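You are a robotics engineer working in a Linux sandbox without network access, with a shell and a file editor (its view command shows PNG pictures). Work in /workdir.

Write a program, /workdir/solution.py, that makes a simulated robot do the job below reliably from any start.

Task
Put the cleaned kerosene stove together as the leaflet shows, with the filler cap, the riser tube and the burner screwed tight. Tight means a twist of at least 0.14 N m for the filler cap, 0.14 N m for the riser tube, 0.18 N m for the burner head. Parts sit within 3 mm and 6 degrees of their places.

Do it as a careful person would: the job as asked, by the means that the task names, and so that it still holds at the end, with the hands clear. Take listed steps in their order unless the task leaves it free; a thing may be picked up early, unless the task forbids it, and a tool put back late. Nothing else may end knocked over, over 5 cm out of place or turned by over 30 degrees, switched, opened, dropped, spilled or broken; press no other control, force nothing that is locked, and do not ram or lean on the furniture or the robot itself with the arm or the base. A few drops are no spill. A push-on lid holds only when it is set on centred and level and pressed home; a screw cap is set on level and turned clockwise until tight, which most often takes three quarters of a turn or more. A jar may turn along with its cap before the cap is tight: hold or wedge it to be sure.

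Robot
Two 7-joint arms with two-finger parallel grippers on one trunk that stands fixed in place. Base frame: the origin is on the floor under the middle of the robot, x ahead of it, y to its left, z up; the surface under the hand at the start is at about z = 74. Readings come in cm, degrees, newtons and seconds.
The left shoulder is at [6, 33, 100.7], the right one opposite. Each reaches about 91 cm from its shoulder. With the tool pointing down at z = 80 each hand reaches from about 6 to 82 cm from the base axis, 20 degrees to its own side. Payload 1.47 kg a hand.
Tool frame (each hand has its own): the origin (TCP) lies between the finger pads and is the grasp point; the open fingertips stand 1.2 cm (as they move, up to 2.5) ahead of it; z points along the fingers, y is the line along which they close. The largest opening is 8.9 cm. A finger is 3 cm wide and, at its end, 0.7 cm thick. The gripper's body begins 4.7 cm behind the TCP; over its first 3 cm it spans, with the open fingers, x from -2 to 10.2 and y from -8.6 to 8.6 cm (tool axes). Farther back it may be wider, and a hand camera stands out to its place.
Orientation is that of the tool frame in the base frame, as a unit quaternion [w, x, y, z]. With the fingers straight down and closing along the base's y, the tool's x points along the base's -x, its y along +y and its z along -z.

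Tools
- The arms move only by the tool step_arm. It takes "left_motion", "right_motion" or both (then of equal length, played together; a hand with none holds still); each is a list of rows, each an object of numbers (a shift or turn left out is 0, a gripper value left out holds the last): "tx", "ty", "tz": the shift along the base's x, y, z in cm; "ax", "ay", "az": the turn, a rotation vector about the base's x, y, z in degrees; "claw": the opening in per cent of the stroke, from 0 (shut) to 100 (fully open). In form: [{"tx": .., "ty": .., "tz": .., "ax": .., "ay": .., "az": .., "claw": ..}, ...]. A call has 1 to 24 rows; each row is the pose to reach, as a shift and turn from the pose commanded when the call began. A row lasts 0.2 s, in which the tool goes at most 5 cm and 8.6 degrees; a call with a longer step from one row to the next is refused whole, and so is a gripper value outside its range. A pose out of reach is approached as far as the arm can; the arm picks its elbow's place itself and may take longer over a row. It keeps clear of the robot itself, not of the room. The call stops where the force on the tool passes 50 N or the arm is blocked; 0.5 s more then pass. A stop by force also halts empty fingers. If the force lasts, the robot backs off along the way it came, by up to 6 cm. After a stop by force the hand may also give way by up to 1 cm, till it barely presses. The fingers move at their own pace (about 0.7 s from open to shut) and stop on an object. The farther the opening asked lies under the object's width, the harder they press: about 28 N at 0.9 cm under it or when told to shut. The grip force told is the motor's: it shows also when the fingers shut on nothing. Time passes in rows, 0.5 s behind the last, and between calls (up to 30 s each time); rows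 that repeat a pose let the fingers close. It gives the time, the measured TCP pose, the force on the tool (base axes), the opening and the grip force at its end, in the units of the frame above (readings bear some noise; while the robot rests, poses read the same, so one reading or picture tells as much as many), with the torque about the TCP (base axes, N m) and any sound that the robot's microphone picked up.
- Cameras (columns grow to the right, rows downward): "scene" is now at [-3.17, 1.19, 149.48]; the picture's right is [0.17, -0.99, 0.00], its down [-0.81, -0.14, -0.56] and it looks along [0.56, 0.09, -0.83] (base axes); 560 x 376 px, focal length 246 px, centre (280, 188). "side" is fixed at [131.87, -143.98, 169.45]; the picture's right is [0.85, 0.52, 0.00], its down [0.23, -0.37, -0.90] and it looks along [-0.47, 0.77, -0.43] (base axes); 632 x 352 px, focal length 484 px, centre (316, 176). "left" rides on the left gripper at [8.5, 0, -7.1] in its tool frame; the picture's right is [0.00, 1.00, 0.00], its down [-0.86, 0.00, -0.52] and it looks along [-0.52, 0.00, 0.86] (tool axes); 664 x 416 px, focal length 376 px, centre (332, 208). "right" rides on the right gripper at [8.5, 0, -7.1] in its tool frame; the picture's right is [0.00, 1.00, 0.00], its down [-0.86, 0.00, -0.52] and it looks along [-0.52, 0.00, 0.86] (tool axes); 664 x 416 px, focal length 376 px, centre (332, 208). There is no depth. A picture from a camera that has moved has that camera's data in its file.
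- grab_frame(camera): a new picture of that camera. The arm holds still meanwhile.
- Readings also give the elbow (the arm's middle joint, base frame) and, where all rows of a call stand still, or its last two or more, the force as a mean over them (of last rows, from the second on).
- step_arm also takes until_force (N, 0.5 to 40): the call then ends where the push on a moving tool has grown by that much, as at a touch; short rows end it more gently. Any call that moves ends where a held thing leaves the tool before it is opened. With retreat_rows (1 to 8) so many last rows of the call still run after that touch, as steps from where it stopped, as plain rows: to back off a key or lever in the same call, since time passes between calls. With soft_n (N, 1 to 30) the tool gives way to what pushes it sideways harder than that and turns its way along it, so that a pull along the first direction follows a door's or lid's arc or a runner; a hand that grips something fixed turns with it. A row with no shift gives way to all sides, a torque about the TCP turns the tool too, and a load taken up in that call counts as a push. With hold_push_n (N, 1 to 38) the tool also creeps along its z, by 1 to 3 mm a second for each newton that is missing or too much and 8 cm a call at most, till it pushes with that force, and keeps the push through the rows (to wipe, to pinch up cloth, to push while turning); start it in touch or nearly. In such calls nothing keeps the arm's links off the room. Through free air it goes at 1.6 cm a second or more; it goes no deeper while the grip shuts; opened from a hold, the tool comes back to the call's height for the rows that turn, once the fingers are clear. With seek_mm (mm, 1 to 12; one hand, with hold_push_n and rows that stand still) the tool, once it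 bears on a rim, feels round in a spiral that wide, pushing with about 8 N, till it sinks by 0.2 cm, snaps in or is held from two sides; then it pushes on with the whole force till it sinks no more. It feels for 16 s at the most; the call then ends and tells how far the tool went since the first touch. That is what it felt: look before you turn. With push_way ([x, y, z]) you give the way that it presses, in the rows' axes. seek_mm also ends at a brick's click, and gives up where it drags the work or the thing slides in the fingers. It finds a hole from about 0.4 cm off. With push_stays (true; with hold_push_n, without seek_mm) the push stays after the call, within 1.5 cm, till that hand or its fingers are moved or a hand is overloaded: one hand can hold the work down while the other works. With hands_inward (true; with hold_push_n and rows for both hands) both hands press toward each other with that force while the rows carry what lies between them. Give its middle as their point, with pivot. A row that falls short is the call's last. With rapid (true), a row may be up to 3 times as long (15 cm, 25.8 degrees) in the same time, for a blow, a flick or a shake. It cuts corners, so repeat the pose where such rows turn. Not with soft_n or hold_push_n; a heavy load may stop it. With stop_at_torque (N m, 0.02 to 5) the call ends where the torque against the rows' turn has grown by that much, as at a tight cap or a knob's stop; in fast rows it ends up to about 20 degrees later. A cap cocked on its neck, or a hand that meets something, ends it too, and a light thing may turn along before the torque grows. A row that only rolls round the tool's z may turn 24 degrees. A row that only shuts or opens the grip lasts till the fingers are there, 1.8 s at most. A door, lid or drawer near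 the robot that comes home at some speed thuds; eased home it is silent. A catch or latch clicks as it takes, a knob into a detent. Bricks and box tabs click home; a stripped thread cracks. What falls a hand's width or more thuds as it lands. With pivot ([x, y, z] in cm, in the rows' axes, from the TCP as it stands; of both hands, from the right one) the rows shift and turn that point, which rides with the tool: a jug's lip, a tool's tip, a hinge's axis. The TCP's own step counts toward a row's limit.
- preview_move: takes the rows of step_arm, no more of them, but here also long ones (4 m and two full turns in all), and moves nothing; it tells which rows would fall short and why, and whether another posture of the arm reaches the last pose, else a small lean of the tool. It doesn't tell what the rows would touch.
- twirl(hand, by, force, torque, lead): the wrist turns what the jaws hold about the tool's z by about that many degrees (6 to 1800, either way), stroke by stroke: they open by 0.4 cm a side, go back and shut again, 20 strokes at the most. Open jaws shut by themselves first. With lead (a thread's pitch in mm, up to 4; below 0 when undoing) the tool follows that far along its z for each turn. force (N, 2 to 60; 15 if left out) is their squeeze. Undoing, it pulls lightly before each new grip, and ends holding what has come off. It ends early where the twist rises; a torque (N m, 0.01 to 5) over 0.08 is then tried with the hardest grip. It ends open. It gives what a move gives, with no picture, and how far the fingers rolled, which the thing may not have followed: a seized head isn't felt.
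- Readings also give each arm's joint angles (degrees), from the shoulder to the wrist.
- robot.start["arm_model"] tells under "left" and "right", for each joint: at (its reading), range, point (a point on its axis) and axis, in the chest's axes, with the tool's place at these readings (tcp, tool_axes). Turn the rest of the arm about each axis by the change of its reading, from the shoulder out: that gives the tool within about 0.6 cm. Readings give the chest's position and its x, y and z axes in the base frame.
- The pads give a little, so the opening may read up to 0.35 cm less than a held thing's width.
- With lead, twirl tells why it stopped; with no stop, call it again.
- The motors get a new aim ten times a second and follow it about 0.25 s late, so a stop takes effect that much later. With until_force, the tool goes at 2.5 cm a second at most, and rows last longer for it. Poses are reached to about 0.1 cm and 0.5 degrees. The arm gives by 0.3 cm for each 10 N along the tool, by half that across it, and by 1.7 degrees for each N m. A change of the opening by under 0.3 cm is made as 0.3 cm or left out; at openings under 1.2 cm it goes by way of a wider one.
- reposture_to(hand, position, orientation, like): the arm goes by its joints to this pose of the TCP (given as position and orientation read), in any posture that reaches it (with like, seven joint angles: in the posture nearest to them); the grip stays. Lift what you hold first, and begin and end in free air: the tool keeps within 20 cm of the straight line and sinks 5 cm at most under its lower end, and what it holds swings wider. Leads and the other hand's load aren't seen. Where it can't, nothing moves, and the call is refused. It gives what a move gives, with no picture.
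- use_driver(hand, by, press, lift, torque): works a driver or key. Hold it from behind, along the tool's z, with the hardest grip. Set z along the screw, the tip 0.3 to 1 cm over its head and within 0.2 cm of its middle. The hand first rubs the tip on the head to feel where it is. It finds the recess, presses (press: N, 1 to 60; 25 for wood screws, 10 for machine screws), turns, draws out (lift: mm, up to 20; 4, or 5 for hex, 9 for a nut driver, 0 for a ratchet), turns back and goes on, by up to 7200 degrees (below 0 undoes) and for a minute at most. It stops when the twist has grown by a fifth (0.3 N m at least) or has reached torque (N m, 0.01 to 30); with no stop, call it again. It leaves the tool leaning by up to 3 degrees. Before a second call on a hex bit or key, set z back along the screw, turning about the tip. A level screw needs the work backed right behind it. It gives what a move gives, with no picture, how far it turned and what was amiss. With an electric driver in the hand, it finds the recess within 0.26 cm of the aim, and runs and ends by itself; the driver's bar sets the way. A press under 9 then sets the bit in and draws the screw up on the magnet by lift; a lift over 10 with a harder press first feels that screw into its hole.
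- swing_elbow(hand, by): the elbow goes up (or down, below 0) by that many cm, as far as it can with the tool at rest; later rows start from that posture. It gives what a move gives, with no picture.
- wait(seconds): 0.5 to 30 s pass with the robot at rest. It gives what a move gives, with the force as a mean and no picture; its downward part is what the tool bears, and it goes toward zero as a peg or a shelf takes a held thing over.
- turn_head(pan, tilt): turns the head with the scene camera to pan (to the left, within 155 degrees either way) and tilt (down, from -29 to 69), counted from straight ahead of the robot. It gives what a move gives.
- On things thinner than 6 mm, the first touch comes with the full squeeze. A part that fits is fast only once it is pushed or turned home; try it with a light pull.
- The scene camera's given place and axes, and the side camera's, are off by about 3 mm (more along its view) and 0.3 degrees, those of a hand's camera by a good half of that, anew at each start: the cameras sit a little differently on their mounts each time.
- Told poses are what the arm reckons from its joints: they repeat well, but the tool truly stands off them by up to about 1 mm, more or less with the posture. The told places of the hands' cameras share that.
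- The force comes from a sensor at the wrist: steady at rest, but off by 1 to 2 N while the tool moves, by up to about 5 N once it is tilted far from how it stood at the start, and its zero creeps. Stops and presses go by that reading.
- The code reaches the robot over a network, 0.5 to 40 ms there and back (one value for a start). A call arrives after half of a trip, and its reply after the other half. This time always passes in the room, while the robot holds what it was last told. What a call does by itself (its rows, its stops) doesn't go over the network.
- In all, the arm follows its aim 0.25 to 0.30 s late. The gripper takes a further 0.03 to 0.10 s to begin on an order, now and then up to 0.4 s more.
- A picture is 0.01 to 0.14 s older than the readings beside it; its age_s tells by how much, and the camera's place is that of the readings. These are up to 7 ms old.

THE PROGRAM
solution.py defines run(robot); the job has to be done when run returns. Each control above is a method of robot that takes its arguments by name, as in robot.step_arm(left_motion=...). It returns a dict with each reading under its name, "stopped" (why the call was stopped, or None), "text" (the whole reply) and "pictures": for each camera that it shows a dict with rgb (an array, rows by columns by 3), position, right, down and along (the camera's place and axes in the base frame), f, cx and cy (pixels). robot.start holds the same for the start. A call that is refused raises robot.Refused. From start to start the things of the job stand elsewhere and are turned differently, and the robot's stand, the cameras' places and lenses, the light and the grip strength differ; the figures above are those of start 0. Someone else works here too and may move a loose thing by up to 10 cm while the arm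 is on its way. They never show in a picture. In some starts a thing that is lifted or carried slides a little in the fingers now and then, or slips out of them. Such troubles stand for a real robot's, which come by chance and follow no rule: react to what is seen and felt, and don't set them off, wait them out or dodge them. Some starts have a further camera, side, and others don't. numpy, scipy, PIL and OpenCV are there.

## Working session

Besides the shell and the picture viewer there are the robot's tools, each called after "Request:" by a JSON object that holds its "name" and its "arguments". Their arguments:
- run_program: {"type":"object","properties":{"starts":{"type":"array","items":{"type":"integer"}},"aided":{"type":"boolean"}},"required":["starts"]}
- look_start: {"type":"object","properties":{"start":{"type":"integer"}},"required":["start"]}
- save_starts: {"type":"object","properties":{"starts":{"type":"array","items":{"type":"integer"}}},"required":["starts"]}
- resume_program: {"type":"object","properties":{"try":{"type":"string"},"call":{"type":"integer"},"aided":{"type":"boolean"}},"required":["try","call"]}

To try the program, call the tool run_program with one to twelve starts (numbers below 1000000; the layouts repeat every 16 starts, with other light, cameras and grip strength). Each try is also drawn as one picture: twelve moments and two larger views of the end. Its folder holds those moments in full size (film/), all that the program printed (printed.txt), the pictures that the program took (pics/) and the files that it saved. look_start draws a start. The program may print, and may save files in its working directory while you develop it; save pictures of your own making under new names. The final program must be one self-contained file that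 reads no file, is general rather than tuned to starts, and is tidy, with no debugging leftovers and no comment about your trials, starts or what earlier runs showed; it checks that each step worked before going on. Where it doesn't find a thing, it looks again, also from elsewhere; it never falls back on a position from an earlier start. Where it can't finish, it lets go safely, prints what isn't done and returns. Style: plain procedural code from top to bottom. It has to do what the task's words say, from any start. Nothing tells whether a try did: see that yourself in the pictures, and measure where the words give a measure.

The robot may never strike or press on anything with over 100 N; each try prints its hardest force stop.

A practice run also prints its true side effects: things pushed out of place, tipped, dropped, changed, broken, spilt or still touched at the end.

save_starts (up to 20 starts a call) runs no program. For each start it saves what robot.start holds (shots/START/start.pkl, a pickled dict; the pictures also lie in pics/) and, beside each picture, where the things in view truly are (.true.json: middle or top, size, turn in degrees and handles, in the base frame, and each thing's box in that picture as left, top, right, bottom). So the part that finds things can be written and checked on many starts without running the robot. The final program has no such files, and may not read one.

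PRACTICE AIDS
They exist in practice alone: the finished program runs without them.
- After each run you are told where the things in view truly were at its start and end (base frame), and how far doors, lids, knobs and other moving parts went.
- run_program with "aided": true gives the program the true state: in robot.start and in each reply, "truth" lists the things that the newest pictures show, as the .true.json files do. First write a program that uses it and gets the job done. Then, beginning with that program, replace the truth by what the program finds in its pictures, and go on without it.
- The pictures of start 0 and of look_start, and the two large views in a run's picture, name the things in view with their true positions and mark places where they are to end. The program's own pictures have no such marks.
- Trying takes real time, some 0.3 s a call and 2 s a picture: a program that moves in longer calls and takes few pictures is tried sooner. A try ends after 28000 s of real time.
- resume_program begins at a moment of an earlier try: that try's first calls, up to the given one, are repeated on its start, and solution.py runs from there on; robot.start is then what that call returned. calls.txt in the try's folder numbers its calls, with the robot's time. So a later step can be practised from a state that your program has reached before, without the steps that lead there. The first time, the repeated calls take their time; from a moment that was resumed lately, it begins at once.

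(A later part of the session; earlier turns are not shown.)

```bash
cd /workdir && ls && wc -l src/*.py && cat dev/build.sh
```

```text
dev
pics
runs
shots
solution.py
src
start0
tmp
   18 src/00_head.py
  105 src/10_geom.py
  108 src/20_shapes.py
  142 src/30_fit.py
  232 src/35_search.py
  158 src/40_arms.py
   40 src/45_camera.py
  222 src/50_travel.py
  211 src/55_survey.py
  108 src/57_fallen.py
  262 src/60_grasp.py
  229 src/70_mount.py
   49 src/80_run.py
 1884 total
#!/bin/bash
# usage: build.sh [dev files appended]
cd /workdir; python3 - "$@" <<'P'
import glob,sys
s='\n'.join(open(f).read().rstrip('\n')+'\n\n' for f in sorted(glob.glob('src/*.py'))+['dev/'+a for a in sys.argv[1:]])
open('solution.py','w').write(s.rstrip('\n')+'\n')
compile(s,'solution.py','exec')
P
```

```bash
cd /workdir && cat src/00_head.py src/10_geom.py src/20_shapes.py
```

```text
"""Puts the kerosene stove together in the order of its leaflet.

The hand cameras are calibrated on the fingers. Every part is found by fitting
its shape to the edges in their pictures: before it is taken, in the fingers,
and again where it has been put.
"""
from collections import Counter
from itertools import islice

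import cv2
import numpy as np
from scipy import ndimage
from scipy.spatial import Delaunay, cKDTree
from scipy.spatial.transform import Rotation


STATE = {}   # the robot, its last reply, and what is known about each hand
POSES = {}   # where each thing was last seen
# ------------------------------------------------------------------ geometry
# Lengths are in cm and angles in degrees. A pose is a 4 x 4 matrix.

X, Y, Z = np.eye(3)


def unit(v):
    return np.asarray(v, float) / max(np.linalg.norm(v), 1e-12)


def rot(axis, degrees):
    return cv2.Rodrigues(unit(axis) * np.radians(degrees))[0]


def rotvec(R):
    return np.degrees(Rotation.from_matrix(R).as_rotvec())


def frame(R=np.eye(3), p=(0, 0, 0)):
    T = np.eye(4)
    T[:3, :3], T[:3, 3] = R, p
    return T


def shift(*p):
    return frame(p=np.ravel(p))


def turn(axis, degrees):
    return frame(rot(axis, degrees))


def apply(T, points):
    return np.asarray(points, float) @ T[:3, :3].T + T[:3, 3]


def angle(a, b):
    return np.degrees(np.arccos(np.clip(unit(a) @ unit(b), -1, 1)))


def heading(v):
    return np.degrees(np.arctan2(v[1], v[0]))


def swing(a, b):
    """The shortest rotation that takes direction a to direction b."""
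    axis = np.cross(a, b)
    if np.linalg.norm(axis) < 1e-9:
        axis = np.cross(a, [0.6, 0.8, 0.01])
    return rot(axis, angle(a, b))


def lathe(profile, T=np.eye(4), n=36):
    """A solid of revolution about z from a closed, anticlockwise (r, z) outline."""
    r, z = np.array(profile, float).T
    a = 2 * np.pi * np.arange(n) / n
    V = np.stack([np.outer(r, np.cos(a)), np.outer(r, np.sin(a)), np.outer(z, np.ones(n))], -1)
    F = []
    for i in range(len(r)):
        j = (i + 1) % len(r)
        for k in range(n):
            m = (k + 1) % n
            if r[i] > 0:
                F.append((i * n + k, i * n + m, j * n + m * (r[j] > 0)))
            if r[j] > 0:
                F.append((i * n + k * (r[i] > 0), j * n + m, j * n + k))
    return apply(T, V.reshape(-1, 3)), np.array(F)


def prism(outline, y0, y1, T=np.eye(4)):
    """A convex, anticlockwise (x, z) outline, drawn out from y0 to y1."""
    n = len(outline)
    V = [(x, y, z) for y in sorted((y0, y1)) for x, z in outline]
    F = [f for i in range(1, n - 1) for f in ((0, i, i + 1), (n, n + i + 1, n + i))]
    F += [f for i in range(n) for j in [(i + 1) % n] for f in ((i, n + i, n + j), (i, n + j, j))]
    return apply(T, V), np.array(F)


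def box(x0, x1, y0, y1, z0, z1, T=np.eye(4)):
    return prism([(x0, z0), (x1, z0), (x1, z1), (x0, z1)], y0, y1, T)


def mesh(*solids):
    """Joins solids and lists their edges, each with the two faces that meet there."""
    starts = np.cumsum([0] + [len(v) for v, _ in solids])
    V = np.vstack([v for v, _ in solids])
    F = np.vstack([f + s for (_, f), s in zip(solids, starts)])
    N = np.cross(V[F[:, 1]] - V[F[:, 0]], V[F[:, 2]] - V[F[:, 0]])
    N /= np.linalg.norm(N, axis=1)[:, None] + 1e-12
    owner = {(f[i], f[(i + 1) % 3]): k for k, f in enumerate(F.tolist()) for i in range(3)}
    E = np.array([(i, j, k, owner[j, i]) for (i, j), k in owner.items() if i < j])
    bend = (N[E[:, 2]] * N[E[:, 3]]).sum(1)
    keep = bend < 0.99999
    return {'V': V, 'F': F, 'N': N, 'E': E[keep], 'sharp': bend[keep] < 0.8}



def surface(shape, spacing):
    """Points all over a mesh, about spacing apart."""
    corners = shape['V'][shape['F']]
    area = np.linalg.norm(np.cross(corners[:, 1] - corners[:, 0], corners[:, 2] - corners[:, 0]), axis=1)
    chance = np.random.default_rng(0)
    faces = chance.choice(len(area), int(4 * area.sum() / spacing ** 2), p=area / area.sum())
    points = np.r_[shape['V'], (chance.dirichlet([1, 1, 1], len(faces))[:, None] @ corners[faces])[:, 0]]
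    return points[np.unique(np.round(points / spacing), axis=0, return_index=True)[1]]
# -------------------------------------------------------------------- shapes
# A part's origin is the middle of its foot and its z points up as it is mounted.

TABLE = 74.0
PLATE = 0.8
LEGS = ('first leg', 'second leg', 'third leg')

PROFILES = {
    'filler cap': [(0.55, 0), (1.42, 0), (1.42, 1.4), (0.9, 1.52), (0, 1.6), (0, 1.2), (0.55, 1.2)],
    'pump plunger': [(0, 0), (0.69, 0), (0.69, 0.85), (0.27, 0.85), (0.27, 2.57), (0.4, 2.57), (0.68, 2.97),
                     (0.68, 3.96), (1.13, 3.96), (1.13, 4.57), (0.27, 4.57), (0.27, 5.57), (0.78, 5.57),
                     (1.19, 5.87), (1.19, 7.0), (0.76, 7.27), (0, 7.28)],
    'riser tube': [(0.55, 0), (1.32, 0), (1.32, 1.8), (0.68, 2.2), (0.68, 3.0), (1.07, 3.19), (1.07, 3.4),
                   (0.37, 3.4), (0.37, 4.54), (0.27, 4.69), (0, 4.69), (0, 1.2), (0.55, 1.2)],
    'spirit cup': [(0.45, 0), (2.69, 0), (2.69, 1.2), (2.5, 1.2), (2.5, 0.16), (0.45, 0.16)],
    'burner head': [(0.4, 0), (1.29, 0), (1.29, 0.4), (0.9, 0.72), (0.9, 1.35), (1.7, 2.1), (1.7, 3.2), (2.68, 3.2),
                    (2.68, 3.5), (2.09, 3.5), (2.09, 4.68), (1.89, 4.9), (1.25, 4.9), (1.12, 4.75), (1.12, 3.65),
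                    (0, 3.65), (0, 1.0), (0.4, 1.0)],
    'flame ring': [(2.2, 0), (2.49, 0), (2.49, 1.8), (2.2, 1.8)],
    'flame cap': [(0, 0), (1.0, 0), (1.0, 0.7), (1.5, 0.7), (1.69, 1.0), (1.18, 1.23), (1.18, 2.07), (0.94, 2.23),
                  (0, 2.31)],
    'pan ring': [(6.19, 0), (8.89, 0), (8.89, 0.98), (8.39, 0.98), (8.29, 0.72), (6.8, 0.72), (6.7, 0.98), (6.19, 0.98)],
    'tank body': [(0, 0), (7.4, 0), (7.4, 0.6), (8.36, 1.08), (8.36, 4.19), (7.7, 5.08), (5.6, 6.6), (2.8, 7.45), (0, 7.7)],
}

# Places in the tank's frame, whose x points the way of the pump tube.
FILLER_NECK = turn(Z, 120) @ shift(6.0, 0, 7.3)
CENTRE_NECK = shift(0, 0, 8.3)
PUMP_MOUTH = shift(9.2, 0, 9.92) @ turn(Y, 40)
SOCKETS = [turn(Z, a) @ shift(9.3, 0, 5.05) @ turn(Z, 180) for a in (60, 180, 300)]
RACK_SLOTS = [shift(0, y, PLATE) @ turn(Y, 1.4) for y in (-5.5, 0, 5.5)]


def neck(radius, T):
    return lathe([(0, -1.6), (radius, -1.6), (radius, 0), (0.49, 0), (0.49, 0.86), (0.39, 1.0), (0, 1.0)], T, 24)


def socket(T):
    outer = [(-0.83, -0.6), (1.0, -0.6), (1.0, 0.6), (-0.83, 0.6)]
    inner = [(-0.53, -0.28), (0.53, -0.28), (0.53, 0.28), (-0.53, 0.28)]
    V = [(x, y, z) for ring, z in ((outer, -3.97), (outer, 0), (inner, 0), (inner, -3.97)) for x, y in ring]
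    F = []
    for a in range(4):
        for k in range(4):
            b, m = (a + 1) % 4, (k + 1) % 4
            F += [(4 * a + k, 4 * a + m, 4 * b + m), (4 * a + k, 4 * b + m, 4 * b + k)]
    return apply(T, V), np.array(F)


def leg(T=np.eye(4)):
    """The bar, the arm that bears the pan ring (along x) and the horn above it."""
    return [prism(points, -0.24, 0.24, T) for points in (
        [(-0.3, 0), (0.3, 0), (0.49, 0.6), (0.49, 17.67), (-0.49, 17.67), (-0.49, 0.6)],
        [(0.49, 16.5), (3.99, 17.2), (3.99, 17.67), (0.49, 17.67)],
        [(-0.49, 17.67), (0.1, 17.67), (0.1, 18.2), (-0.32, 19.08), (-0.49, 19.08)])]


SOLIDS = {name: [lathe(profile, n=30 if np.max(profile) < 8 else 66)] for name, profile in PROFILES.items()}
SOLIDS['tank fittings'] = [neck(1.31, CENTRE_NECK), neck(1.21, FILLER_NECK), *map(socket, SOCKETS),
                           lathe([(0, -5), (1.07, -5), (1.07, 0), (0.8, 0), (0.8, -4), (0, -4)], PUMP_MOUTH, 24)]
SOLIDS['tank'] = SOLIDS['tank body'] + SOLIDS['tank fittings']
SOLIDS['leg'] = leg()
SOLIDS['rack blocks'] = [box(-1.59, 1.59, -7.48, 7.48, PLATE, 3.8), box(7.2, 10.8, -12.8, -9.2, PLATE, 3.8)]
SOLIDS['rack'] = SOLIDS['rack blocks'] + [box(-4.95, 12.95, -14.95, 8.95, 0, PLATE)]
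SOLIDS['board'] = [box(-17, 17, -12.5, 12.5, 0, PLATE), box(3.5, 4.5, -9, 9, PLATE, 1.6), box(10.5, 11.5, -7, 7, PLATE, 1.6)]
SHAPES = {name: mesh(*solids) for name, solids in SOLIDS.items()}
POINTS = {name: surface(shape, 0.35 if np.ptp(shape['V']) < 10 or name == 'leg' else 0.6) for name, shape in SHAPES.items()}
PLATES = {'board': ((-17, -12.5), (17, 12.5)), 'rack': ((-4.95, -14.95), (12.95, 8.95))}


def kind(name):
    return 'leg' if name in LEGS else name


def fingertip(gap):
    """How far the fingertips stand ahead of the TCP; the linkage swings them on an arc."""
    return np.sqrt(5.5 ** 2 - (gap / 2 - 0.95) ** 2) - 3.0


def rounded(half, z0, z1):
    c = 0.21
    return [(-half, z0), (half, z0), (half, z1 - c), (half - c, z1), (c - half, z1), (-half, z1 - c)]


def finger_shape(gap):
    tip, y, solids = fingertip(gap), gap / 2, []
    for s in (-1, 1):
        solids += [prism(rounded(1.47, tip - 3.8, tip - 0.128), s * y, s * (y + 0.204)),
                   prism(rounded(1.544, tip - 3.9, tip), s * (y + 0.205), s * (y + 0.696)),
                   box(-0.733, 0.733, s * (y + 0.697), s * (y + 1.396), tip - 3.9, tip - 1.112)]
    return mesh(*solids)


def knuckle_shape(gap):
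    tip, y = fingertip(gap), gap / 2
    return mesh(*[box(-1.6, 1.6, s * (y + 0.3), s * (y + 3.2), tip - 7, tip - 3.5) for s in (-1, 1)])


def hand_boxes(gap):
    """Boxes (low corner, high corner) in the tool frame that hold the hand; the first two are the fingertips."""
    tip, y = fingertip(gap), gap / 2
    pairs = [((-1.55, y, tip - 4), (1.55, y + 0.7, tip)), ((-0.8, y, tip - 4), (0.8, y + 1.4, tip - 1.1)),
             ((-1.6, y, tip - 6), (1.6, y + 2.7, tip - 3.1))]
    boxes = [b for lo, hi in pairs for b in ((lo, hi), ((lo[0], -hi[1], lo[2]), (hi[0], -lo[1], hi[2])))]
    wide = max(y + 4.2, 5.6)
    return np.array(boxes + [((-2, -wide, -11), (2, wide, -4.7)), ((-3.9, -4.5, -16), (3.9, 4.5, -7.7)),
                             ((0, -2.6, -11), (10.3, 2.6, -5.6)), ((-4.8, -4.8, -28), (4.8, 4.8, -15))])
```

```bash
cd /workdir && cat src/30_fit.py src/35_search.py
```

```text
# ------------------------------------------------------- fitting shapes to edges
# A view is a picture with its camera's pose 'T', with the shapes that may hide something
# in it, 'hiders', as (mesh, pose) pairs, and with a mask of the pixels whose edges count, 'fresh'.


def project(view, points):
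    """Pixels and depths of points."""
    c = (np.asarray(points, float) - view['T'][:3, 3]) @ view['T'][:3, :3]
    depth = np.maximum(c[..., 2], 0.5)
    return view['f'] * c[..., :2] / depth[..., None] + view['centre'], depth


def rays(view, pixels):
    d = (np.asarray(pixels, float) - view['centre']) / view['f']
    return np.concatenate([d, np.ones_like(d[..., :1])], -1) @ view['T'][:3, :3].T


def on_level(view, pixels, z):
    """Where the rays through pixels meet the height z."""
    d, eye = rays(view, pixels), view['T'][:3, 3]
    return eye + d * ((z - eye[2]) / np.minimum(d[..., 2:], -1e-3))


def inside(view, pixels, margin=2):
    h, w = view['rgb'].shape[:2]
    return ((pixels >= margin) & (pixels <= np.array([w, h]) - 1 - margin)).all(-1)


def sample(image, pixels):
    u = np.asarray(pixels, np.float32)
    flat = u.reshape(len(u), -1, 2)
    out = cv2.remap(image, flat, None, cv2.INTER_LINEAR, borderMode=cv2.BORDER_REPLICATE)
    return out.reshape(u.shape[:-1] + image.shape[2:])


def facing(view, shape, T):
    eye = apply(np.linalg.inv(T), view['T'][:3, 3])
    return ((eye - shape['V'][shape['F'][:, 0]]) * shape['N']).sum(1) > 0


def covered(view, shapes, pixels, depth):
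    """Which of the pixels show one of the shapes nearer than the given depth."""
    hit = np.zeros(len(pixels), bool)
    for shape, T in shapes if len(pixels) else ():
        u, d = project(view, apply(T, shape['V']))
        F = shape['F'][facing(view, shape, T)]
        F = F[(u[F].max(1) > pixels.min(0)).all(1) & (u[F].min(1) < pixels.max(0)).all(1) & (d[F].min(1) > 0.5)]
        corners = np.dstack([u[F], np.ones(F.shape)])
        solid = np.abs(np.linalg.det(corners)) > 1e-4
        if solid.any():
            inverse = np.linalg.inv(corners[solid]).transpose(2, 1, 0).astype(np.float32)
            weights = np.c_[pixels, np.ones(len(pixels))].astype(np.float32) @ inverse
            i, j = np.nonzero(weights.min(0) > -1e-4)
            nearness = (weights[:, i, j].T / d[F[solid]][j]).sum(1)
            hit[i[nearness * np.broadcast_to(depth, hit.shape)[i] > 1]] = True
    return hit


def outline(view, shape, T, spacing=3.0, rim=False):
    """Points on the shape's visible edges, or on its silhouette alone (rim).

    Returns their own coordinates, their pixels, the outward normals, and which lie on a contour.
    """
    front = facing(view, shape, T)
    E = shape['E']
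    contour = front[E[:, 2]] != front[E[:, 3]]
    use = contour | (shape['sharp'] & front[E[:, 2]] & (not rim))
    E, contour = E[use], contour[use]
    E = np.where(front[E[:, 2:3]], E, E[:, [1, 0, 3, 2]])
    u, _ = project(view, apply(T, shape['V']))
    along = u[E[:, 1]] - u[E[:, 0]]
    length = np.linalg.norm(along, axis=1) + 1e-9
    ends = np.cumsum(length)
    at = np.arange(spacing / 2, ends[-1], max(spacing, ends[-1] / 1500))
    k = np.searchsorted(ends, at)
    back = ((ends[k] - at) / length[k])[:, None]
    own = shape['V'][E[k, 0]] * back + shape['V'][E[k, 1]] * (1 - back)
    normal = along[k, ::-1] * [-1, 1] / length[k, None]
    pixels, depth = project(view, apply(T, own))
    seen = inside(view, pixels, 3)
    seen[seen] = ~covered(view, [(shape, T)], (pixels + 0.3 * normal * contour[k, None])[seen], depth[seen] - 0.12)
    if rim:
        seen[seen] = ~covered(view, [(shape, T)], (pixels + 1.5 * normal)[seen], 1e3)
    for side in (-2, 2):
        seen[seen] = ~covered(view, view['hiders'], (pixels + side * normal)[seen], depth[seen])
    return own[seen], pixels[seen], normal[seen], contour[k][seen]


def edge_peaks(view, pixels, normal, reach):
    """Offsets and strengths (0 to 1) of the picture's edges across each point."""
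    s = np.arange(-reach - 1, reach + 1.01, 0.5)
    line = pixels[:, None] + normal[:, None] * s[:, None]
    side = normal[:, None, ::-1] * [-1, 1]
    strip = sum(sample(view['rgb'], line + k * side) for k in (-1, 0, 1)) / 3
    step = strip[:, 2:] - strip[:, :-2]
    grey = step.mean(2, keepdims=True)
    slope = np.sqrt(grey[..., 0] ** 2 + ((step - grey) ** 2).sum(2))
    a, b, c = slope[:, :-2], slope[:, 1:-1], slope[:, 2:]
    peak = (b > a) & (b >= c)
    offset = s[2:-2] + np.where(peak, 0.25 * (a - c) / np.minimum(a - 2 * b + c, -1e-6), 0)
    contrast = (b / (3.0 + 0.05 * strip[:, 2:-2].mean(2))) ** 2
    return offset, peak * sample(view['fresh'], line[:, 2:-2]) * contrast / (1 + contrast) * np.sqrt(b / (b.max(1, keepdims=True) + 1e-6))


def fit(shape, T, views, spread, reach=(6, 3, 2), prior=None, rim=False):
    """Moves the shape (if None, each view's own) onto the edges in the views.

    spread says how far it may be from the prior pose: cm along and degrees about
    that pose's own axes. Returns the pose and the share of its edges that are seen.
    """
    prior = T if prior is None else prior
    stiffness = np.diag(1 / np.r_[spread[:3], np.radians(spread[3:])] ** 2)
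    support = 0.0
    for far in reach:
        found = []
        for view in views:
            own, pixels, normal, contour = outline(view, shape or view['shape'], T, rim=rim)
            if len(own):
                found.append((view, own, pixels, normal, np.where(contour, 1, 0.5), *edge_peaks(view, pixels, normal, far)))
        if not found:
            return T, 0.0
        for width in np.geomspace(far * 0.6, max(far * 0.2, 0.6), 6):
            away = np.r_[(T[:3, 3] - prior[:3, 3]) @ prior[:3, :3], np.radians(rotvec(prior[:3, :3].T @ T[:3, :3]))]
            A, b, agree, total = stiffness.copy(), -stiffness @ away, 0.0, 0.0
            for view, own, pixels, normal, weight, offset, strength in found:
                P = apply(T, own)
                u, depth = project(view, P)
                miss = offset - ((u - pixels) * normal).sum(1)[:, None]
                w = strength * np.exp(-0.5 * (miss / width) ** 2)
                mass = w.sum(1)
                g = np.c_[view['f'] * normal, -((u - view['centre']) * normal).sum(1)] / depth[:, None]
                g = g @ view['T'][:3, :3].T
                J = np.c_[g @ prior[:3, :3], np.cross(P - T[:3, 3], g) @ prior[:3, :3]]
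                trust = 0.2 * weight / (mass + 0.25)
                A += J.T @ (J * (trust * mass)[:, None])
                b += J.T @ (trust * (w * miss).sum(1))
                agree, total = agree + weight @ w.max(1), total + weight.sum()
            d = np.linalg.solve(A, b)
            T = frame(cv2.Rodrigues(prior[:3, :3] @ d[3:])[0] @ T[:3, :3], T[:3, 3] + prior[:3, :3] @ d[:3])
            support = agree / max(total, 20)
    return T, support

# ------------------------------------------------------------ searching for things

BRASS, DARK, RED, GREY, PLAIN, FRESH = range(2, 8)
TONES = {'pan ring': DARK, 'flame cap': DARK, 'flame ring': None, 'leg': None, 'pump plunger': RED, 'board': GREY, 'rack': GREY}
LEVEL = ('tank body', 'tank fittings', 'rack blocks', *PLATES)
INVERTIBLE = ('filler cap', 'pump plunger', 'spirit cup', 'burner head', 'flame cap')
TEMPLATES = {}


def middle(name):
    V = SHAPES[name]['V']
    return (V.min(0) + V.max(0)) / 2


def rests(name):
    """The rotations in which a thing can rest on a flat top, but for its heading."""
    if name in PROFILES and name not in LEVEL:
        half = np.array(PROFILES[name], float)
        hull = cv2.convexHull(np.float32(np.r_[half, half * [-1, 1]]))[:, 0]
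        sides = np.roll(hull, -1, 0) - hull
        tilts = {round(abs(heading(side))) for side in sides if np.linalg.norm(side) > 1.1} | {180}
        return [rot(Y, tilt) for tilt in sorted(tilts) if tilt < 170 or name in INVERTIBLE]
    return [rot(X, 90), rot(X, -90)] if name == 'leg' else [np.eye(3)]


def template(name, R):
    """For the thing turned by R and seen from above: 40 points on its silhouette and 24 on any of its edges.

    Each comes with its outward normal, about the thing's middle and in its own axes.
    """
    eye = frame(R.T @ rot(X, 180), middle(name) + R.T @ Z * 40)
    view = {'T': eye, 'f': 800, 'centre': np.array([500, 500]), 'rgb': np.empty((1000, 1000, 0)), 'hiders': []}
    points = []
    for rim, count in ((True, 40), (False, 24)):
        own, pixels, normal, _ = outline(view, SHAPES[name], np.eye(4), rim=rim)
        order = np.argsort(np.arctan2(*(pixels - 500).T))
        pick = order[np.arange(count) * len(order) // count]
        points.append(np.stack([own[pick] - middle(name), normal[pick] @ eye[:3, :2].T]))
    return np.concatenate(points, 1).astype(np.float32)


def brass(rgb):
    """How surely each pixel is yellowish, or so bright that it has no colour left."""
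    r, g, b = np.moveaxis(rgb, -1, 0)
    yellow = np.minimum(((r - b) / (r + b + 10) - 0.12) / 0.15, ((g - b) / (np.abs(r - b) + 5) - 0.2) / 0.2)
    return np.clip(np.maximum(yellow, (rgb.min(-1) - 215) / 20), 0, 1)


def silhouettes(view, shapes):
    mask = np.zeros(view['rgb'].shape[:2], np.uint8)
    for shape, T in shapes:
        for corners in project(view, apply(T, shape['V']))[0][shape['F']]:
            cv2.fillConvexPoly(mask, np.int32(np.clip(corners, -9999, 9999)), 1)
    return mask


def cues(view, blur):
    """For each pixel: the direction of its edge (two numbers), its four tones, whether it is in plain view, and fresh too."""
    if blur not in view['cues']:
        light = np.log(view['rgb'] + 12)
        gx, gy = (cv2.Sobel(light, -1, k, 1 - k, scale=1 / 8) for k in (1, 0))
        xx, yy, xy = (gx * gx).sum(2), (gy * gy).sum(2), (gx * gy).sum(2)
        edges = np.dstack([xx - yy, 2 * xy]) / (xx + yy + 0.004)[..., None]
        red = np.clip(3 * (light[..., 0] + light[..., 2] - 2 * light[..., 1]) - 1, 0, 1)
        grey = np.clip(4 * (light[..., 0] - light[..., 2]), -9, 0.5)
        maps = np.dstack([edges * (1 + blur / 3) * view['fresh'][..., None], brass(view['rgb']), -2.5 * light.mean(2), red, grey])
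        maps = cv2.GaussianBlur(maps, (0, 0), blur)
        plain = cv2.erode(1 - silhouettes(view, view['hiders']), np.ones((7, 7)), borderValue=0)
        view['cues'][blur] = np.dstack([maps, plain, plain * view['fresh']]).reshape(-1, 8)
    return view['cues'][blur]


def cues_at(view, blur, u):
    """The cues at pixels, which are given as columns and rows."""
    h, w = view['rgb'].shape[:2]
    return cues(view, blur).take(np.clip(u[1] + 0.5, 0, h - 1).astype(int) * w + np.clip(u[0] + 0.5, 0, w - 1).astype(int), 0)


def templates(name, rotations, eye):
    """The template for each of many poses, and its rotation; eye points from each to the camera."""
    if name not in TEMPLATES:
        turned = [rot(Y, -a) for a in range(0, 181, 10)] if name in PROFILES else rests(name)
        TEMPLATES[name] = np.array([template(name, R) for R in turned])
    if name not in PROFILES:
        return np.argmax(rotations[:, 2] @ np.array([rest[2] for rest in rests(name)]).T, 1), rotations
    axis = rotations[:, :, 2]
    side = np.cross(axis, eye) + 1e-6
    sine = np.linalg.norm(side, axis=1)
    side /= sine[:, None]
    slant = np.degrees(np.arctan2(sine, (axis * eye).sum(1)))
    return np.round(slant / 10).astype(int), np.stack([np.cross(side, axis), side, axis], 2)


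def likeness(name, views, centres, rotations, blur, step=1):
    """How well the views show the thing at each of many poses of its middle; about 1 at best."""
    total, seen = np.zeros((2, len(centres)))
    tone, rim = TONES.get(name, BRASS), 40 // step
    for view in views:
        some = inside(view, project(view, centres)[0], -12 * np.abs(SHAPES[name]['V'][:, :2]).max())
        eye = view['T'][:3, 3] - centres[some]
        which, R = templates(name, rotations[some], eye)
        own = TEMPLATES[name][:, :, ::step][which]
        points, normals = (own @ np.float32(R.transpose(0, 2, 1) @ view['T'][:3, :3])[:, None]).transpose(1, 3, 0, 2)
        points = points - np.float32(eye @ view['T'][:3, :3]).T[:, :, None]
        slope = points[:2] / np.maximum(points[2], 0.5)
        n = normals[:2] - slope * normals[2]
        n /= np.sqrt(n[0] ** 2 + n[1] ** 2 + 1e-9)
        u = slope * np.float32(view['f']) + np.float32(view['centre'])[:, None, None]
        on = cues_at(view, blur, u)
        within, beyond = (cues_at(view, blur, (u + side * (1 + blur) * n)[..., :rim]) for side in (-1, 1))
        score = ((on[..., 0] * (n[0] ** 2 - n[1] ** 2) + on[..., 1] * 2 * n[0] * n[1]) * on[..., PLAIN]).mean(1)
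        if tone:
            contrast = (np.clip(within[..., tone] - beyond[..., tone], -1, 1) * on[:, :rim, FRESH]).mean(1)
            score = 0.6 * score + (0.4 * contrast if tone != RED else np.minimum(contrast, 0.25))
        if tone in (DARK, None):
            score -= 0.5 * (within[..., BRASS] * on[:, :rim, PLAIN]).mean(1)
        total[some] += score
        seen[some] += on[..., PLAIN].mean(1)
    return total / (np.maximum(seen, min(0.8 * len(views), 1.5)) + 0.1 * min(len(views), 2))


def promising(name, views, spots):
    """The spots where the views show the thing's colour."""
    tone = TONES.get(name, BRASS)
    if tone not in (BRASS, RED) or name == 'rack blocks':
        return spots
    shown = np.zeros(len(spots), bool)
    for height in (1.5, 3, 7):
        there = np.array([cues_at(view, 3, project(view, np.c_[spots, np.full(len(spots), TABLE + height)])[0].T) for view in views])
        shown |= (there[..., tone] * there[..., PLAIN]).sum(0) > 0.25 * there[..., PLAIN].sum(0)
    if not shown.any():
        return spots
    return spots[cKDTree(spots[shown]).query(spots, distance_upper_bound=5)[0] < (4 if tone == RED else 1)]


def ground(points):
    """The height of the table, or of the plate on it, under each point."""
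    height = np.full(points.shape[:-1], TABLE)
    for name, (low, high) in PLATES.items():
        if name in POSES:
            own = apply(np.linalg.inv(POSES[name]), points)
            height[(own[..., 0] > low[0]) & (own[..., 0] < high[0]) & (own[..., 1] > low[1]) & (own[..., 1] < high[1])] += PLATE
    return height


def resting(name, centres, rotations):
    """The heights at which the middle of a thing so placed and turned touches the ground."""
    if name in LEVEL:
        return np.full(len(centres), TABLE + middle(name)[2])
    points = (POINTS[name][::1 + len(POINTS[name]) // 500] - middle(name)) @ rotations.transpose(0, 2, 1)
    return (ground(points + centres[:, None]) - points[..., 2]).max(1) + PLATE * (name == 'pan ring')


def laid(name, spot, R):
    """The pose of a thing that rests, turned by R, with its middle over the spot."""
    centre = np.r_[spot, 0.0]
    centre[2] = resting(kind(name), centre[None], R[None])[0]
    return frame(R, centre - R @ middle(kind(name)))


def search(name, views, spots, count=12):
    """The likeliest poses of a thing that rests near one of the spots (x, y), the best first, with their likeness."""
    size = np.ptp(SHAPES[name]['V'], axis=0).max()
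    spots = promising(name, views, spots)
    if size > 30:
        spots = spots[np.unique(np.round(spots / 1.5), axis=0, return_index=True)[1]]
    centres = np.c_[spots, np.zeros(len(spots))]
    floor = TABLE if name in LEVEL else ground(centres)
    found = []
    for rest in rests(name):
        centres[:, 2] = floor + resting(name, np.zeros((1, 3)), rest[None]) - TABLE
        round_ = name in PROFILES and abs(rest[2, 2]) > 0.99
        for yaw in np.arange(0, 360, 360 if round_ else 30 if size < 10 else 8):
            R = rot(Z, yaw) @ rest
            score = likeness(name, views, centres, np.broadcast_to(R, (len(spots), 3, 3)), 6 if size > 30 else 3, 2)
            found += [(score[i], centres[i].copy(), R) for i in np.argsort(-score)[:40]]
    seeds = []
    for score, centre, R in sorted(found, key=lambda f: -f[0]):
        if len(seeds) < count and all(np.linalg.norm(centre - c) > 1.5 or angle(R[:, 2], S[:, 2]) > 35 for c, S in seeds):
            seeds.append((centre, R))
    best = []
    for T, score in sorted((anneal(name, views, *seed, size) for seed in seeds), key=lambda f: -f[1]):
        if all(distance(T, other)[0] > 0.5 or angle(T[:3, 2], other[:3, 2]) > 12 for other, _ in best):
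            best.append((T, score))
    return best


def anneal(name, views, centre, R, size):
    """Climbs to the likeliest low resting pose near the given one by trying ever smaller changes."""
    chance = np.random.default_rng(0)
    lean = 0 if name in LEVEL else 0.8 / size
    for width, blur in ((1, 3), (1, 3), (0.7, 2), (0.5, 2), (0.5, 1), (0.35, 1), (0.25, 1), (0.15, 1)):
        change = chance.normal(0, width, (200, 6)) * [0.5, 0.5, 0, lean, lean, 1.2 / size]
        change[:80, 3:5], change[0] = 0, 0
        centres, rotations = centre + change[:, :3], Rotation.from_rotvec(change[:, 3:]).as_matrix() @ R
        centres[:, 2] = resting(name, centres, rotations)
        score = likeness(name, views, centres, rotations, blur)
        best = np.argmax(score - 0.4 * centres[:, 2])
        centre, R = centres[best], rotations[best]
    return frame(R, centre - R @ middle(name)), score[best]


def refine(name, T, views, reach=(4, 2.5, 2)):
    """Fits the pose of a resting thing from a close guess; where the ground is even, it lies flat on it."""
    spread = np.array([0.5, 0.5, 0.5, 5, 5, 5.0])
    floor = ground(apply(T, POINTS[name]))
    if name in ('tank', *PLATES):
        T, spread = frame(rot(Z, heading(T[:3, 0])), [*T[:2, 3], TABLE]), [0.5, 0.5, 0.08, 0.15, 0.15, 4]
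    elif abs(T[2, 2]) > 0.98 and np.ptp(floor[apply(T, POINTS[name])[:, 2] < T[2, 3] + 9]) == 0 or abs(T[2, 2]) > 0.995:
        T = laid(name, apply(T, middle(name))[:2], swing(T[:3, 2], Z * T[2, 2]) @ T[:3, :3])
        spread = [0.5, 0.5, 0.08, 0.7, 0.7, 5]
    return fit(SHAPES[name], T, views, spread, reach)


def candidates(name, views, spots):
    """Fitted poses of a thing that rests near one of the spots, the best first, each with its merit."""
    guesses = search({'tank': 'tank body', 'rack': 'rack blocks'}.get(name, name), views, spots)
    if name == 'tank':
        rotations = np.array([rot(Z, yaw) for yaw in range(0, 360, 2)])
        centres = guesses[0][0][:3, 3] + rotations @ middle('tank fittings')
        score = likeness('tank fittings', views, centres, rotations, 2)
        peaks = np.nonzero(score == ndimage.maximum_filter1d(score, 15, mode='wrap'))[0]
        guesses = [anneal('tank fittings', views, centres[i], rotations[i], 18) for i in sorted(peaks, key=lambda i: -score[i])[:3]]
    elif name in PLATES:
        both = [T @ turn(Z, half) for T, _ in guesses[:2] for half in (0, 180)]
        guesses = sorted((anneal(name, views, apply(T, middle(name)), T[:3, :3], 30) for T in both), key=lambda f: -f[1])
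    found = []
    for T, score in guesses[:5]:
        if not found or score > 0.7 * guesses[0][1]:
            T, support = refine(name, T, views)
            found.append((T, (score + support) / 2 - 0.06 * (T[2, 2] < -0.9)))
    return sorted(found, key=lambda f: -f[1])
```

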